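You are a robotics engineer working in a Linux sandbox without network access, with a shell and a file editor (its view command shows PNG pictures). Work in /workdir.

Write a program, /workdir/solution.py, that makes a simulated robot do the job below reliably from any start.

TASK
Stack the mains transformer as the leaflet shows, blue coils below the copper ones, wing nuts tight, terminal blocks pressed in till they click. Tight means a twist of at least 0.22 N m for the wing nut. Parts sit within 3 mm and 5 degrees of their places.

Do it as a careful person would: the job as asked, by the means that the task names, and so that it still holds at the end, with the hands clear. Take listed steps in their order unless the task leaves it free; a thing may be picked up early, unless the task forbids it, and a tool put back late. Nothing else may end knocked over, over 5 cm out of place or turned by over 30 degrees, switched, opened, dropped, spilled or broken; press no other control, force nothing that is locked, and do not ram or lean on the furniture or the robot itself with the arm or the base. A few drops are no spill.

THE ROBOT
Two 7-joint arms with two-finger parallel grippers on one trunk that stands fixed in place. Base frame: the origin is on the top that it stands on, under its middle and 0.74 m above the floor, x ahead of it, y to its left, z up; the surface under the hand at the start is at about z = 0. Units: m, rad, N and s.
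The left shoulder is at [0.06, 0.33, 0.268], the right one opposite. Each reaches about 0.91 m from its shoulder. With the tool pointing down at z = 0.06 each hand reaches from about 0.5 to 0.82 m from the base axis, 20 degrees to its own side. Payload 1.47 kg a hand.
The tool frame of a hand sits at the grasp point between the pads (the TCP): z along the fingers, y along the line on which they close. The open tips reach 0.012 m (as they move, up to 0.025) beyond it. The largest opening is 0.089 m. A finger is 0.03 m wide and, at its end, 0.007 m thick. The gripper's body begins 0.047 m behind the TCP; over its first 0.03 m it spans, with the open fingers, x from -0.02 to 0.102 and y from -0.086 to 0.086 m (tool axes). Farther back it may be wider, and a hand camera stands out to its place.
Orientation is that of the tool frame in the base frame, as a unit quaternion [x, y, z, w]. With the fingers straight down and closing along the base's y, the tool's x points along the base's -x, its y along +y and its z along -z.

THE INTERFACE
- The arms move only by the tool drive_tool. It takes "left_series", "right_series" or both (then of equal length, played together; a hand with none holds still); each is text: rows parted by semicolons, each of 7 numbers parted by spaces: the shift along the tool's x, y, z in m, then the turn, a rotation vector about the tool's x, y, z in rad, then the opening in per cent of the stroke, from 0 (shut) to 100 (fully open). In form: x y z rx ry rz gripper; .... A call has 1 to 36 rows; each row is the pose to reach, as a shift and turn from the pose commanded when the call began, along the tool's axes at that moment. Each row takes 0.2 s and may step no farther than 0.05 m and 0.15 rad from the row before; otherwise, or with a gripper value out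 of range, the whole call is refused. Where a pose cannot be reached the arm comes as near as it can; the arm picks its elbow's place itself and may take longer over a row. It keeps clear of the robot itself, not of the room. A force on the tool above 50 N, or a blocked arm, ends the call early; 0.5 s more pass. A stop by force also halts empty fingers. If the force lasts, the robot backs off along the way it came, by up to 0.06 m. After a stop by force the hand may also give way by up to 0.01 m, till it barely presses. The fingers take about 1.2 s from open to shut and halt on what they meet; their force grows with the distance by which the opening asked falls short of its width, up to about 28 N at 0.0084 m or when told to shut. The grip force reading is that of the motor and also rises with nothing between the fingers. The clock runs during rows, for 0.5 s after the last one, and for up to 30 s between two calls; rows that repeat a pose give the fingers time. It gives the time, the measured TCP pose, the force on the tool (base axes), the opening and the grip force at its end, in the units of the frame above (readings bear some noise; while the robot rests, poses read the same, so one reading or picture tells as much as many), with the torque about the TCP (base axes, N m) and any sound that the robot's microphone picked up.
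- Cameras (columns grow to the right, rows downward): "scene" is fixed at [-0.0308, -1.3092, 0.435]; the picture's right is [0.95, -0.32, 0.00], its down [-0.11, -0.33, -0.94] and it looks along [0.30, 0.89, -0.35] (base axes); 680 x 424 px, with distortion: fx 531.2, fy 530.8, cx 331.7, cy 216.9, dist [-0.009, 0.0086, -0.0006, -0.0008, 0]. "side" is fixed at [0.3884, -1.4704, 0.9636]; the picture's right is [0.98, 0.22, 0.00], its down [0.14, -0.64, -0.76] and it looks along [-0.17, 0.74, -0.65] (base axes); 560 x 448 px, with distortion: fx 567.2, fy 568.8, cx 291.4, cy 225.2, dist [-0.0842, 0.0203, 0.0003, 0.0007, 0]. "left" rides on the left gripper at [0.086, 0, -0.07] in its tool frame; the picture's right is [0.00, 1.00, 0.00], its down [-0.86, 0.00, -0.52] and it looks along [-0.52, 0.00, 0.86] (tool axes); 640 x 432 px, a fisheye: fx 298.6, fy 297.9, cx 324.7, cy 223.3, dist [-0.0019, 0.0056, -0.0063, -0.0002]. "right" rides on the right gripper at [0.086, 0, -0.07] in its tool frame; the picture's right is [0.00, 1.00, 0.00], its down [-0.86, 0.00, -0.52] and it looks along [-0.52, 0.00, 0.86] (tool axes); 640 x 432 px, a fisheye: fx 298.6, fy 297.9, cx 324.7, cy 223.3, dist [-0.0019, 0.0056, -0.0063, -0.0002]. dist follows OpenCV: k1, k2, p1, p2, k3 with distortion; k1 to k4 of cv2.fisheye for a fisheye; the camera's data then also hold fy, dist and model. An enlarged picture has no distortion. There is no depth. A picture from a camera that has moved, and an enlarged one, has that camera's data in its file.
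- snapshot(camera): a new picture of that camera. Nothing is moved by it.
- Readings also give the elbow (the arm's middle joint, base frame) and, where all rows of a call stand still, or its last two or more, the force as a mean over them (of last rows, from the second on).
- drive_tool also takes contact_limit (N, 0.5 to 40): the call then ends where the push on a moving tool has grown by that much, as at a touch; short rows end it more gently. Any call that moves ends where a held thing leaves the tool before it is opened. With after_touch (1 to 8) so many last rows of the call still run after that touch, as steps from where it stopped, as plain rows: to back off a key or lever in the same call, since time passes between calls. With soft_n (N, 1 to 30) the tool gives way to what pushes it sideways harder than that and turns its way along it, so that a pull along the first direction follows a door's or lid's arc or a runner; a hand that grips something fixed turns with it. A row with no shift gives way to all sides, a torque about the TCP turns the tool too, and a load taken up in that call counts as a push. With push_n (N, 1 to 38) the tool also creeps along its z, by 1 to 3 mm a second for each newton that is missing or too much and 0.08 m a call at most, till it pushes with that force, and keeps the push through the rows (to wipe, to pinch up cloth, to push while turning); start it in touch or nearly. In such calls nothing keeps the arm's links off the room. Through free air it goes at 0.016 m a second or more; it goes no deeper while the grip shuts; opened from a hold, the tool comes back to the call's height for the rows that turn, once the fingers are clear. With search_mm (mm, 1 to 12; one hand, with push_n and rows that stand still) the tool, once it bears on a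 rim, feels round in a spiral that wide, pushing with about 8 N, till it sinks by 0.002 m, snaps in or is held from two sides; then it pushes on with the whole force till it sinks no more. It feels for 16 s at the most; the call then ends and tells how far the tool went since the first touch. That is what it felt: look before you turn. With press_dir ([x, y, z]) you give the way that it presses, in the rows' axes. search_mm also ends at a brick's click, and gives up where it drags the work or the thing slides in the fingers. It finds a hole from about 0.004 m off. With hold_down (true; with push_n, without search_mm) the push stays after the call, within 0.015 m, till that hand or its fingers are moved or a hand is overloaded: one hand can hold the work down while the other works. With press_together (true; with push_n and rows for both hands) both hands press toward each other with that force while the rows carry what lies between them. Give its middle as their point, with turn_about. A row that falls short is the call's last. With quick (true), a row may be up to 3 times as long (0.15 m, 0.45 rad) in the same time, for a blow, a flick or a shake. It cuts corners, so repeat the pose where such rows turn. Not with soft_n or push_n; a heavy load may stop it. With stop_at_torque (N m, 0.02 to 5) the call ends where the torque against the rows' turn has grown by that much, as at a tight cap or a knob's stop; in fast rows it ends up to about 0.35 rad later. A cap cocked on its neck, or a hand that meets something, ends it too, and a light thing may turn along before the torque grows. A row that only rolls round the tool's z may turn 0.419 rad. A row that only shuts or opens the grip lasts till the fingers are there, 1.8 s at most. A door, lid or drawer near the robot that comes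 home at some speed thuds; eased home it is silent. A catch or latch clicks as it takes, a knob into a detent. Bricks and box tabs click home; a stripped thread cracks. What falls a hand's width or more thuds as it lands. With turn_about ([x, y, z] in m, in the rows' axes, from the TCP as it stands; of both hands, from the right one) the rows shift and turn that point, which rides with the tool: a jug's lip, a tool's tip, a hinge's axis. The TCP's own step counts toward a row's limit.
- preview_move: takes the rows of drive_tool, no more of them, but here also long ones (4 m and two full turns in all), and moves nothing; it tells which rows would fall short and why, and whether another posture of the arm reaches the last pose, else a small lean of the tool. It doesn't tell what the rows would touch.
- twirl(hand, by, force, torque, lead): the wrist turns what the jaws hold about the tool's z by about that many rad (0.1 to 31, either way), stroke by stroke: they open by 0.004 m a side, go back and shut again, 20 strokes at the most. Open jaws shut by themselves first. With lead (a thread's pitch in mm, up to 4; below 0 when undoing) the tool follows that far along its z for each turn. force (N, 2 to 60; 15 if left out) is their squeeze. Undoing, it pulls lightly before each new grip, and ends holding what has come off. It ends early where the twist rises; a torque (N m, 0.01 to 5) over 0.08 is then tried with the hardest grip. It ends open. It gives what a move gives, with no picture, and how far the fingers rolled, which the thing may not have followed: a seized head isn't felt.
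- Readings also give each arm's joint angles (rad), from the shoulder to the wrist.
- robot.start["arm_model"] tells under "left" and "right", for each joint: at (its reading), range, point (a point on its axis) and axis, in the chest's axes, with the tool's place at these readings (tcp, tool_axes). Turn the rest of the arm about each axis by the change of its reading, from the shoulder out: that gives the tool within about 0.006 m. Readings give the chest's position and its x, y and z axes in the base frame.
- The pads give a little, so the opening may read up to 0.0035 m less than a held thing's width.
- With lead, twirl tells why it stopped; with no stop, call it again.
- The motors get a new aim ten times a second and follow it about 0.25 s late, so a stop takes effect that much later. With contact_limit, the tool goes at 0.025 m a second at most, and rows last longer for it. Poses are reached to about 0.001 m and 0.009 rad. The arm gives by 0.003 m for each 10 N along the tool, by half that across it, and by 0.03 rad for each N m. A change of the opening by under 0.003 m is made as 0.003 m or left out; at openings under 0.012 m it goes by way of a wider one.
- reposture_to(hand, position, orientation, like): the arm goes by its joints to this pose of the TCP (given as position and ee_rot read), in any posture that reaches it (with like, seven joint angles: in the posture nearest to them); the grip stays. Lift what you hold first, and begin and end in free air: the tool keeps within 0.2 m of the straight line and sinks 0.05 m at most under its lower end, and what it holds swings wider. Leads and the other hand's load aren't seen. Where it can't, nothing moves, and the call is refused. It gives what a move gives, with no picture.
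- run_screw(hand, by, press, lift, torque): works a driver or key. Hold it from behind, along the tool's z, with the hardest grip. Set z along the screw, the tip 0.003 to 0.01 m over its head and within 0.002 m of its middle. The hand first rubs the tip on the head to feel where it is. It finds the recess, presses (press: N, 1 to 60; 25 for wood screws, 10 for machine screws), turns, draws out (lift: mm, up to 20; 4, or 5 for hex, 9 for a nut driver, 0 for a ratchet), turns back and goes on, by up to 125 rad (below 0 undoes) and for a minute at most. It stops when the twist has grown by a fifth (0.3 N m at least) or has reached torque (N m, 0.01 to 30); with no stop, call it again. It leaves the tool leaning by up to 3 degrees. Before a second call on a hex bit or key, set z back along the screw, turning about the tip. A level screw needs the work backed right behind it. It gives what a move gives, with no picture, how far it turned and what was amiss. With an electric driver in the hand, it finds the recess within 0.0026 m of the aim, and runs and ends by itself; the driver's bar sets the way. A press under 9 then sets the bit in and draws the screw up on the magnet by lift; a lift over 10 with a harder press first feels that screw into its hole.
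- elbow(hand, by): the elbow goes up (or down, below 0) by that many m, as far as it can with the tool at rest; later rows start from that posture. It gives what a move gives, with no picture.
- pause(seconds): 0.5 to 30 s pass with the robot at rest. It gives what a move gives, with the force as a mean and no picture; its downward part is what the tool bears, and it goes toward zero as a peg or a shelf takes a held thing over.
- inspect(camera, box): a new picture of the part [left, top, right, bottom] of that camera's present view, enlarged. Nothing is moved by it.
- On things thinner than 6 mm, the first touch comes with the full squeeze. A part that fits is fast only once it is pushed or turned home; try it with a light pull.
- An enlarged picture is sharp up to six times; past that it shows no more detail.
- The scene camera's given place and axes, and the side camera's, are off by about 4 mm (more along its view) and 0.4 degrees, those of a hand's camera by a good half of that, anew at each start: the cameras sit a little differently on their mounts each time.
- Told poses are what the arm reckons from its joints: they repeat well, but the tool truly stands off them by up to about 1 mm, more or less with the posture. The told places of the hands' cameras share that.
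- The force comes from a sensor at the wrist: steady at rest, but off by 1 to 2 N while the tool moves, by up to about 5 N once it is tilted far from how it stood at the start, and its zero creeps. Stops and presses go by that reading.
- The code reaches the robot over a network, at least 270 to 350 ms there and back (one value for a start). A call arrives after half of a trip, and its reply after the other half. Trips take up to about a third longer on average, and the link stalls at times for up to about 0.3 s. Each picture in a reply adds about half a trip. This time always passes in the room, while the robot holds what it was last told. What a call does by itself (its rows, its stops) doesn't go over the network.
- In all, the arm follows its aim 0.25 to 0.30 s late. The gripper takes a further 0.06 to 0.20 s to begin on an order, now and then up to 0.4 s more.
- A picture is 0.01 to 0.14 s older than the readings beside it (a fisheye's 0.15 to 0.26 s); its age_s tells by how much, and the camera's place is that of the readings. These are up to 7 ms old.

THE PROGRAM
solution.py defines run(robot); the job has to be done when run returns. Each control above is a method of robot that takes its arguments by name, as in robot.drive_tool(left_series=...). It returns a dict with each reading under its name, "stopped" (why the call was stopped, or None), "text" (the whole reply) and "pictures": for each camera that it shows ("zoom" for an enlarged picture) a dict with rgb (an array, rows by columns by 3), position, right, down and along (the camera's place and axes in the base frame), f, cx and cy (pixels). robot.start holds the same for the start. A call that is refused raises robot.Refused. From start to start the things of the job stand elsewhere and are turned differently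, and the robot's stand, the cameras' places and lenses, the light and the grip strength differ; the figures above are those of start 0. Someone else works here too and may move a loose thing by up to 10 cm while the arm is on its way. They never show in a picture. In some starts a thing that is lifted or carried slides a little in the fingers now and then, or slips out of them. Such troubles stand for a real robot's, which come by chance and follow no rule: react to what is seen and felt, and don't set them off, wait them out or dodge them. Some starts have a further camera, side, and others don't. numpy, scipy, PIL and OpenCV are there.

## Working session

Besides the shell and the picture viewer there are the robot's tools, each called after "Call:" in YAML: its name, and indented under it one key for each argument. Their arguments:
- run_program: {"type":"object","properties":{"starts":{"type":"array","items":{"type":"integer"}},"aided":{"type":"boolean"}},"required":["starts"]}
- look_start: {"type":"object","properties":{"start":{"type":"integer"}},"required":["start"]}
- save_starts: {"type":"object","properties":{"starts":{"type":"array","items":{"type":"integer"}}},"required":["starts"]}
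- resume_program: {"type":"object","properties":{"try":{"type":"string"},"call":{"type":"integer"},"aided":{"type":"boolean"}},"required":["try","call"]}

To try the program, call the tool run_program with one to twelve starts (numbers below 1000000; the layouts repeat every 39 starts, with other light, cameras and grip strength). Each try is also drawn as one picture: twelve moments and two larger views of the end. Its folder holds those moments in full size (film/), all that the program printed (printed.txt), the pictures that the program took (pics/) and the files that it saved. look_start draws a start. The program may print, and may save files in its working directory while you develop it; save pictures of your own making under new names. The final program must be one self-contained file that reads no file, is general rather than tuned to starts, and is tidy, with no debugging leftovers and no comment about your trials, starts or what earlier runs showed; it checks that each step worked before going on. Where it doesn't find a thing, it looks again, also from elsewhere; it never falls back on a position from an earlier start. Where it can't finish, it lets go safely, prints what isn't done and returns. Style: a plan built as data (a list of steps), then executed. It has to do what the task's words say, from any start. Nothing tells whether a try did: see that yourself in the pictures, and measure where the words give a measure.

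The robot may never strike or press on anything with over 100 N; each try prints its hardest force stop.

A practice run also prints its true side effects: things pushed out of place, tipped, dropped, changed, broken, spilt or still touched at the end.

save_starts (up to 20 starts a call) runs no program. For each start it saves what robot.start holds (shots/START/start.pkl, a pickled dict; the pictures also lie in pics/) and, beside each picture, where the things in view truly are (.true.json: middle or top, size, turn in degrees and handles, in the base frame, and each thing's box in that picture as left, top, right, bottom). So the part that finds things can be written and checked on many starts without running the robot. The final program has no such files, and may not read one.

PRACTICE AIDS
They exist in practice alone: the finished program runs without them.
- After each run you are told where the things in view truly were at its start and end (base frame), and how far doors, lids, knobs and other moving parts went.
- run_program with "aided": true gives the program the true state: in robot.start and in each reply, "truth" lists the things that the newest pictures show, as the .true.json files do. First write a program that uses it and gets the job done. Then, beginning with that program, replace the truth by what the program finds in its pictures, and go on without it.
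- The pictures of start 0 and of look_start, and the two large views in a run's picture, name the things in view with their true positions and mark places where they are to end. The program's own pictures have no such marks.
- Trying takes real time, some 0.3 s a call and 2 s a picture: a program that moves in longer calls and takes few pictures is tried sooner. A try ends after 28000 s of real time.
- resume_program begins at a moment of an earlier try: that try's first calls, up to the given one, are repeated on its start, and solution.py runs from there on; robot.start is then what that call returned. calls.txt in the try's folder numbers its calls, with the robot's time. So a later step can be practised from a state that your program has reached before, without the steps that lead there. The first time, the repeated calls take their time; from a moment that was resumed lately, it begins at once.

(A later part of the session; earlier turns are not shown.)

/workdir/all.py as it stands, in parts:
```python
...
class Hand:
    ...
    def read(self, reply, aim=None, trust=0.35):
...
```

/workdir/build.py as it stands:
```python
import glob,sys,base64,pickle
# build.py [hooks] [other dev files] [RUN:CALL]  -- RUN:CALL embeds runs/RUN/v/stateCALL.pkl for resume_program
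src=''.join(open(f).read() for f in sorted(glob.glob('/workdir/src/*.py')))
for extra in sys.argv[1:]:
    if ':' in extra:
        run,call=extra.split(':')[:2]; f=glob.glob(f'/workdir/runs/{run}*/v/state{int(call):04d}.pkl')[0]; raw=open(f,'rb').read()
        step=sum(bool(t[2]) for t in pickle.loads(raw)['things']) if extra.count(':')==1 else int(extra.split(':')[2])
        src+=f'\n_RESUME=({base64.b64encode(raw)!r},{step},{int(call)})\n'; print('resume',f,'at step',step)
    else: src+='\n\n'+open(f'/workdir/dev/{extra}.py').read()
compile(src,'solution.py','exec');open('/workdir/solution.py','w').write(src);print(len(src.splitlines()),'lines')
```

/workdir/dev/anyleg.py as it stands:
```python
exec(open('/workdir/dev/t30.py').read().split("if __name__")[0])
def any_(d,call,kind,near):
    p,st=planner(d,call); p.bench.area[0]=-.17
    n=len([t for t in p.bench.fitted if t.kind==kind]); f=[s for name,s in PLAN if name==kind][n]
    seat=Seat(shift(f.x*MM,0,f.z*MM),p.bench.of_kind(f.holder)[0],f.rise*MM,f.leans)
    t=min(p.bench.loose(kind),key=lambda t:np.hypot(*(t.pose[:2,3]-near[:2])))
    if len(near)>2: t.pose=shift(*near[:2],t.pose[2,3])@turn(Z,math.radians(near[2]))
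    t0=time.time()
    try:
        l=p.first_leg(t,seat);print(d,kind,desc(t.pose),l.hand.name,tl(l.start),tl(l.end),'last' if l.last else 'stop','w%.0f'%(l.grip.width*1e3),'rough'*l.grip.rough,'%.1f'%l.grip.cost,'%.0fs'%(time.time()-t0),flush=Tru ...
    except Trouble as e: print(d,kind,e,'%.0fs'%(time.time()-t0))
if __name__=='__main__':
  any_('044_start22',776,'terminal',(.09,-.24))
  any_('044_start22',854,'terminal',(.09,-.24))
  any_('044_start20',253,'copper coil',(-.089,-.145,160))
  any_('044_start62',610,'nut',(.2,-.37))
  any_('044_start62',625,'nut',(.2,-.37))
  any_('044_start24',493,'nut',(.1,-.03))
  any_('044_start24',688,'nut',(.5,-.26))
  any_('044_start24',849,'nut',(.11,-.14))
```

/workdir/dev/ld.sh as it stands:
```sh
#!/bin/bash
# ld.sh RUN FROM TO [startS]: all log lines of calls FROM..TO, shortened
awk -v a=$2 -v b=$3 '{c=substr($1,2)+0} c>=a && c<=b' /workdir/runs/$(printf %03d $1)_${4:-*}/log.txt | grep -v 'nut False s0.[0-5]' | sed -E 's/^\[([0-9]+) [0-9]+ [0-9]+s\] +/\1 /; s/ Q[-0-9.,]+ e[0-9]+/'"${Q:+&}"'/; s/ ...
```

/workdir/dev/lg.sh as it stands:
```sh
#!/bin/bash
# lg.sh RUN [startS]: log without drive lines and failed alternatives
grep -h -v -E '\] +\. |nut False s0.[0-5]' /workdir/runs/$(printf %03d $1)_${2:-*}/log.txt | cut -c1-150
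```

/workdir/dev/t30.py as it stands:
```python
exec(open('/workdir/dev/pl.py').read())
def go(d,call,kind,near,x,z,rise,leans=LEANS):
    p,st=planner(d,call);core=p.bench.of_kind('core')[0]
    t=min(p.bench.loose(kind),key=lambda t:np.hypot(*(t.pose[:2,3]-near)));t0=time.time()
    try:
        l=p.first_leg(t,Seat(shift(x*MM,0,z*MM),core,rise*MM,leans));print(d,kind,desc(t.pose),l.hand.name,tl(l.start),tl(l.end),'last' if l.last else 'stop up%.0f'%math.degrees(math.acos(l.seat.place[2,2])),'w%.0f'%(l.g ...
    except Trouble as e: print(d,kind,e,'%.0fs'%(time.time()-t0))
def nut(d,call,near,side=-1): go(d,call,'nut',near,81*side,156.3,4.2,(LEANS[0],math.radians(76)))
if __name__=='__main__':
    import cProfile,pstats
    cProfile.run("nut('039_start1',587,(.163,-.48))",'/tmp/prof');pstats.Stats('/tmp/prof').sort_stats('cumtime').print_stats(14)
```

```bash
cd /workdir && python3 build.py && cat > dev/any2.py <<'E'
exec(open('/workdir/dev/anyleg.py').read().split("if __name__=='__main__':")[0])
any_('047_start61',751,'nut',(.2,-.33))
any_('047_start61',2442,'nut',(.2,-.33))
any_('044_start62',610,'nut',(.2,-.37))
any_('044_start62',625,'nut',(.2,-.37))
any_('044_start24',688,'nut',(.5,-.26))
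any_('044_start24',849,'nut',(.11,-.14))
E
timeout 300 python3 dev/any2.py
```

```text
2509 lines
047_start61 nut 204.4 -335.7 8.0 yaw 5.5 right (216.0 -334.4 30.5 h0 l-30) (501.3 -346.5 30.5 h-90 l-30) stop w20 rough 3.1 5s
047_start61 nut 200.7 -317.5 10.5 yaw -140.8 left (203.7 -315.8 29.2 h30 l-15) (143.4 -154.9 29.2 h-0 l-15) stop w16 rough 1.6 3s
044_start62 nut 209.5 -372.6 8.0 yaw -113.4 right (219.8 -375.6 39.3 h-15 l-30) (403.0 -35.9 39.4 h75 l-30) stop w18 rough 2.3 14s
044_start62 nut 204.4 -368.7 8.0 yaw -120.8 left (202.8 -374.4 30.3 h45 l-30) (395.9 -42.0 30.4 h-75 l-30) stop w20 rough 3.1 6s
044_start24 nut 499.8 -264.1 8.0 yaw 67.5 right (496.1 -275.6 38.2 h-90 l-15) (289.0 -19.4 38.2 h60 l-15) stop w16 rough 2.3 4s
044_start24 nut 114.8 -141.9 8.0 yaw -86.0 left (112.8 -129.9 38.2 h-60 l15) (278.0 -15.5 38.2 h-60 l15) stop w16 rough 2.3 4s
```

```bash
cd /workdir && bash dev/lg.sh 47 start82 | grep -E "LEG|TROUBLE|LOCATE|drag|END|SLID" | cut -c1-165 | awk 'NR>=1' | grep -B1 -E "TROUBLE|LOCATE|drag|SLID" | grep -v "^--" | head -60; echo; bash dev/lg.sh 47 start63 | grep -E "LEG|TROUBLE|LOCATE|drag|END|SLID" | cut -c1-165 | grep -B1 -A1 -E "stops short|fell short"
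```

```text
[128 335 444s] LEG spacer (420.1 87.5 20.0 y2.6 t0.0) left w50 (420.1 87.5 40.6 h-87 l0) -> (334.7 -111.8 57.6 h-80 l0) last 0.1s
[147 374 461s] TROUBLE in swing : the spacer slipped from the fingers
[173 447 526s] LOCATE#10 spacer guess (378.7 -41.7 8.5 y83.4 t9.6) -> (378.8 -41.7 8.7 y83.7 t11.2) slant 11 s1.05 4 views 5s None
[173 447 526s] LEG spacer (378.8 -41.7 8.7 y83.7 t11.2) left w50 (382.8 -41.2 29.0 h-6 l-11) -> (333.9 -111.5 57.4 h-80 l-0) last 0.3s
[190 481 543s]   LOAD#13 spacer SLID s0.26 [-1.87 -0.2   0.92] [ 0.32 21.97 -0.07]
[190 481 543s] TROUBLE in align : the spacer is not seen in the fingers
[200 491 553s]   LOAD#15 spacer SLID s0.21 [-0.12 -0.39 -4.33] [-0.03  0.44  0.07]
[200 491 553s] TROUBLE in align : the spacer is not seen in the fingers
[204 498 558s]   LOAD#16 spacer SLID s0.30 [ 0.05 -0.03 -5.  ] [ 0.14 -0.14 -0.19]
[214 514 567s] LEG spacer (421.2 -15.2 3.0 y30.4 t0.0) right w50 (421.2 -15.2 23.7 h120 l0) -> (334.3 -111.3 57.4 h-80 l-0) last 0.4s
[234 564 590s]   LOAD#20 spacer SLID s1.01 [ 0.04 -0.26  3.12] [ 0.1   0.06 -0.17]
[246 586 605s] LEG blue coil (116.8 165.2 14.0 y3.5 t0.0) right w50 (116.8 165.2 23.6 h4 l-0) -> (320.9 -36.8 63.6 h100 l0) last 0.3s
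[258 606 614s] TROUBLE in swing : the right arm finds no way there
[258 606 614s] LEG blue coil (116.8 165.2 14.0 y3.5 t0.0) right w50 (116.8 165.2 23.6 h-176 l0) -> (321.4 -36.9 63.4 h100 l-0) last 0.1s
[270 624 623s] TROUBLE in swing : the right arm finds no way there
[270 624 624s] LEG blue coil (116.8 165.2 14.0 y3.5 t0.0) right w50 (116.8 165.2 23.6 h-86 l-0) -> (321.6 -36.9 63.6 h100 l-0) last 0.9s
[282 644 634s] TROUBLE in swing : the right arm finds no way there
[282 644 634s] LEG blue coil (116.8 165.2 14.0 y3.5 t0.0) right w50 (117.0 161.8 26.9 h94 l15) -> (322.2 -40.4 66.6 h100 l15) last 0.5s
[295 665 645s] TROUBLE in swing : the right arm finds no way there
[316 714 665s] LEG blue coil (200.3 145.8 14.1 y60.2 t0.0) right w50 (200.3 145.8 23.7 h60 l-0) -> (321.3 -36.9 63.4 h100 l-0) last 0.1s
[333 748 679s] TROUBLE in deliver : the blue coil slipped from the fingers
[359 820 752s] LOCATE#35 blue coil guess (197.0 150.7 15.4 y-109.1 t0.1) -> (197.1 150.9 14.0 y160.9 t0.0) slant 0 s0.88 4 views 13s None
[471 1056 895s] LEG copper coil (78.6 -227.2 14.0 y6.5 t0.0) left w0 (77.8 -228.0 57.0 h45 l-30) -> (77.8 -193.0 57.0 h45 l-30) stop 12.2s
[471 1056 895s]  > drag
[481 1087 905s] TROUBLE in swing : the left arm finds no way there
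[481 1087 916s] LEG copper coil (78.6 -227.2 14.0 y6.5 t0.0) right w0 (78.3 -228.3 57.0 h75 l-30) -> (78.3 -193.3 57.0 h75 l-30) stop 10.9s
[481 1087 916s]  > drag
[505 1156 941s] TROUBLE in swing : the left arm finds no way there
[511 1165 944s] TROUBLE in swing : the left arm finds no way there
[539 1258 1020s] LOCATE#57 copper coil guess (77.2 -197.4 16.1 y178.8 t0.8) -> (77.0 -197.2 14.0 y178.7 t0.0) slant 0 s1.00 4 views 6s None
[539 1258 1020s] LEG copper coil (77.0 -197.2 14.0 y178.7 t0.0) left w50 (81.9 -197.3 28.4 h179 l30) -> (322.1 -41.7 102.4 h100 l30) last 0.6s
[555 1302 1036s] TROUBLE in swing : the left arm finds no way there
[603 1408 1106s] LEG copper coil (110.9 -414.4 14.0 y13.8 t0.0) right w0 (110.4 -413.4 57.0 h-60 l-30) -> (137.2 -478.1 57.0 h-60 l-30) stop 8.4s
[603 1408 1106s]  > drag
[606 1424 1110s] TROUBLE in swing : the right arm met something on its way
[606 1424 1117s] LEG copper coil (110.9 -414.4 14.0 y13.8 t0.0) right w0 (117.1 -412.7 56.3 h-165 l45) -> (143.9 -477.4 56.3 h-165 l45) stop 6.9s
[606 1424 1117s]  > drag
[612 1439 1123s] TROUBLE in swing : the right arm finds no way there
[612 1439 1129s] LEG copper coil (110.9 -414.4 14.0 y13.8 t0.0) right w0 (107.7 -420.0 56.3 h60 l45) -> (134.5 -484.6 56.3 h60 l45) stop 6.7s
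[612 1439 1129s]  > drag
[650 1548 1228s] LOCATE#68 copper coil guess (110.8 -414.9 15.8 y13.0 t0.6) -> (111.0 -415.1 14.0 y13.0 t0.0) slant 0 s0.99 4 views 9s None
[650 1548 1236s] LEG copper coil (111.0 -415.1 14.0 y13.0 t0.0) right w52 (115.1 -431.3 37.0 h-75 l-30) -> (196.3 -249.8 37.0 h15 l-30) stop 7.6s
[662 1581 1251s]   LOAD#70 copper coil SLID s1.12 [-3.43 -0.02 18.5 ] [-0.13 16.62 -0.25]
[740 1743 1336s] LEG sleeve (403.1 -267.9 57.0 y0.0 t0.0) right w15 (403.1 -267.9 110.8 h15 l-0) -> (313.8 5.7 133.9 h55 l0) last 6.6s
[761 1782 1354s]   LOAD#86 sleeve SLID s1.03 [-0.04  0.4   9.53] [-0.5  -0.23  0.  ]
[832 1916 1455s] LEG washer (272.9 -264.8 19.5 y-0.0 t0.0) left w24 (272.9 -264.8 40.2 h-15 l0) -> (313.2 5.3 157.1 h-50 l-0) last 2.4s
[849 1946 1471s]   LOAD#104 washer SLID s0.82 [ 0.04  0.3  -3.8 ] [0.04 0.06 0.  ]
[862 1966 1505s] LEG washer (270.6 -385.4 19.5 y-0.0 t0.0) right w24 (266.8 -384.3 43.5 h-15 l-15) -> (339.4 -156.4 159.9 h40 l-15) last 0.9s
[885 2010 1525s]   LOAD#111 washer SLID s0.89 [ 1.69 -0.21  0.38] [ 0.09  4.17 -0.03]
[1172 2596 2126s] LEG terminal (63.1 -121.2 9.0 y33.8 t0.0) left w0 (55.5 -116.6 45.9 h-30 l-15) -> (120.2 -143.4 45.9 h-30 l-15) stop 14.9s
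[1172 2596 2126s]  > drag
[1186 2638 2140s] TROUBLE in swing : the left arm finds no way there
[1192 2646 2143s] TROUBLE in swing : the left arm finds no way there
[1206 2657 2149s] TROUBLE in swing : the left arm finds no way there
[1243 2744 2198s] TROUBLE in swing : the left arm finds no way there
[1260 2759 2207s] TROUBLE in swing : the left arm finds no way there
[1276 2801 2231s] LOCATE#161 terminal guess (124.4 -147.3 10.4 y33.5 t0.2) -> (124.6 -147.6 9.2 y33.6 t0.0) slant 0 s0.76 4 views 9s None
[1298 2861 2259s] LEG terminal (219.7 86.0 9.0 y-60.1 t0.0) right w28 (236.2 95.5 27.2 h-150 l60) -> (390.3 -327.5 37.1 h-1 l-30) stop 1.7s
[1311 2901 2276s] TROUBLE in take : the terminal lies a little differently
[1363 3027 2344s] LEG terminal (479.7 -435.0 9.0 y127.7 t0.0) right w28 (480.9 -434.1 25.8 h38 l-0) -> (500.0 -295.4 25.8 h-90 l-0) stop 2.0s
```

```bash
cd /workdir && Q=1 W=260 bash dev/ld.sh 47 603 607 start82 | grep -v measure; echo; awk '/LEG bar/{f=1} /LEG washer/{f=0} f' runs/047_start63/log.txt | sed -E 's/^\[([0-9]+) [0-9]+ [0-9]+s\] +/\1 /; s/ Q[-0-9.,]+ e[0-9]+//; s/stopped in row/stop/; s/: contact.*//; s/contact_limit/cl/; s/drive //' | cut -c1-140 | tail -32
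```

```text
603 LEG copper coil (110.9 -414.4 14.0 y13.8 t0.0) right w0 (110.4 -413.4 57.0 h-60 l-30) -> (137.2 -478.1 57.0 h-60 l-30) stop 8.4s
603 > drag
605 . r 34  (118.2 -420.4 94.5 h-59 l-28) op 0.0 g17 F [1.2, 0.9, -0.2] Tz 0.13 Q-0.4,-0.9,-0.7,3.0,-0.4,1.4,0.4 e49 stop 33 (right): the arm was blocked (arm near the robot's body); the commanded pose is now the meas {'stops so far': 1}
606 . r 2  (148.5 -445.2 97.8 h-53 l-21) op 0.0 g18 F [0.7, 0.8, -0.1] Tz 0.08 Q-0.3,-0.8,-0.7,3.0,-0.4,1.3,0.4 e50  {'stops so far': 1}
606 TROUBLE in swing : the right arm met something on its way
606 LEG copper coil (110.9 -414.4 14.0 y13.8 t0.0) right w0 (117.1 -412.7 56.3 h-165 l45) -> (143.9 -477.4 56.3 h-165 l45) stop 6.9s
606 > drag
607 preview: right hand would fall short: row 18 (row ... right hand would fall short: row 18 (row 18: the arm would meet the robot's body; short by 0.004 m and 0.017 rad; another posture of the arm reaches the last pose)
607 > straighten

494 LOAD#70 bar held s1.12 [-0.01 -0.24  0.22] [-0.01  0.12  0.23]
495 measure#71 core True s0.77 (405.8 13.2 -0.3 y88.8 t0.1) moved [ 1.19  0.08 -0.27] 0.7deg
496 . r 2  (406.0 13.0 184.9 h89 l-0) op 29.9 g28 F [0.3, 0.0, -0.5] Tz 0.02  
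497 LOAD#72 bar held s1.12 [-0.04 -0.22  0.17] [-0.    0.12  0.23]
498 measure#73 core True s0.74 (405.6 13.2 -0.2 y88.7 t0.1) moved [-0.21  0.01 -0.25] 0.2deg
499 . r 20 {'cl': 6} (406.2 13.0 167.9 h89 l-1) op 29.9 g28 F [0.3, 0.2, 2.8] Tz 0.0  
500 . r 5 {'cl': 7} (405.6 13.2 160.8 h89 l-0) op 29.9 g28 F [0.1, 0.6, 0.8] Tz -0.01 stop 5 (right)
501 . r 3 {'cl': 7} (405.9 13.5 160.5 h88 l0) op 29.9 g28 F [-0.1, -0.1, 0.6] Tz 0.01 stop 3 (right)
502 . r 14 {'cl': 3} (405.4 13.7 160.5 h89 l0) op 29.9 g28 F [-0.6, -0.1, 0.5] Tz -0.1 stop 3 (right)
503 . r 14 {'cl': 3} (405.5 13.2 160.2 h89 l0) op 29.9 g28 F [-1.1, -0.1, 0.8] Tz -0.13 stop 4 (right)
504 . r 3  (406.0 12.7 208.1 h89 l-0) op 29.9 g28 F [0.5, -0.1, -0.6] Tz 0.01  
505 . elbow r  {'hand': 'right', 'by': 0.2} (406.0 12.8 207.9 h89 l-0) op 29.9 g28 F [0.6, 0.0, -0.5] Tz 0.01  {'right hand out of reach, ap
507 . r 5  (450.3 -17.9 207.8 h89 l0) op 29.9 g28 F [0.5, 0.0, -0.4] Tz 0.02  
509 . elbow r  {'hand': 'right', 'by': 0.2} (450.2 -17.9 207.8 h89 l0) op 29.9 g28 F [0.7, -0.1, -0.4] Tz 0.01  {'right hand out of reach, a
511 . r 6  (359.6 -15.8 207.8 h89 l-0) op 29.9 g28 F [0.8, -0.1, -0.5] Tz 0.01  
512 measure#74 core True s0.72 (405.2 13.2 -0.3 y88.5 t0.1) moved [-0.33  0.04 -0.29] 0.2deg
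513 . elbow r  {'hand': 'right', 'by': 0.2} (359.8 -15.8 207.7 h89 l-0) op 29.9 g28 F [0.6, -0.1, -0.5] Tz 0.01  {'right hand out of reach, 
515 . r 5  (406.1 12.6 185.0 h89 l0) op 29.9 g28 F [0.4, -0.2, -0.5] Tz 0.01  
516 LOAD#75 bar SLID s1.12 [ 0.29 -0.56 -0.11] [-0.16 -6.79  0.4 ]
517 measure#76 core True s0.76 (404.4 13.3 -0.2 y88.0 t0.1) moved [-0.79  0.06 -0.23] 0.5deg
518 . elbow r  {'hand': 'right', 'by': 0.2} (405.9 12.6 185.0 h89 l0) op 29.9 g28 F [0.5, -0.1, -0.4] Tz 0.02  {'right hand out of reach, ap
520 . r 4  (405.3 10.5 184.0 h88 l7) op 29.9 g28 F [0.4, -0.2, -0.3] Tz 0.03  
521 LOAD#77 bar held s1.13 [-0.04  0.33 -0.21] [ 0.05  0.04 -0.11]
522 measure#78 core True s0.76 (404.7 13.2 -0.3 y88.1 t0.1) moved [ 0.29 -0.01 -0.32] 0.1deg
523 . r 20 {'cl': 6} (404.9 10.7 166.1 h88 l7) op 29.9 g28 F [0.5, -0.2, -0.5] Tz 0.03  
524 . r 4 {'cl': 7} (405.1 11.3 154.7 h88 l7) op 29.9 g27 F [0.2, 0.1, -0.1] Tz 0.01  
525 . r 8 {'cl': 3} (404.7 11.3 149.9 h88 l7) op 29.9 g28 F [0.5, -0.3, 1.2] Tz 0.03 stop 8 (right)
526 . r 4 {'cl': 3} (404.9 11.5 149.9 h88 l7) op 29.9 g28 F [0.4, -0.5, 1.3] Tz 0.03 stop 4 (right)
527 . r 2  (404.9 11.5 149.8 h88 l7) op 35.6 g0 F [0.4, -0.2, 0.6] Tz 0.02  
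528 . r 3  (404.6 10.8 207.9 h88 l7) op 35.6 g0 F [0.3, -0.2, 0.6] Tz 0.02  
529 . r 2  (404.6 10.8 207.7 h88 l7) op 54.8 g0 F [0.4, -0.2, 0.8] Tz 0.02  
530 measure#79 bar True s1.11 (404.7 13.6 130.7 y88.2 t0.1) moved [-0.14  0.44  0.03] 0.1deg
```

```bash
cd /workdir && awk 'length>120{print FILENAME": "FNR}' src/*.py; python3 build.py hooks; rm -rf src_048; cp -r src src_048
```

```text
2630 lines
```

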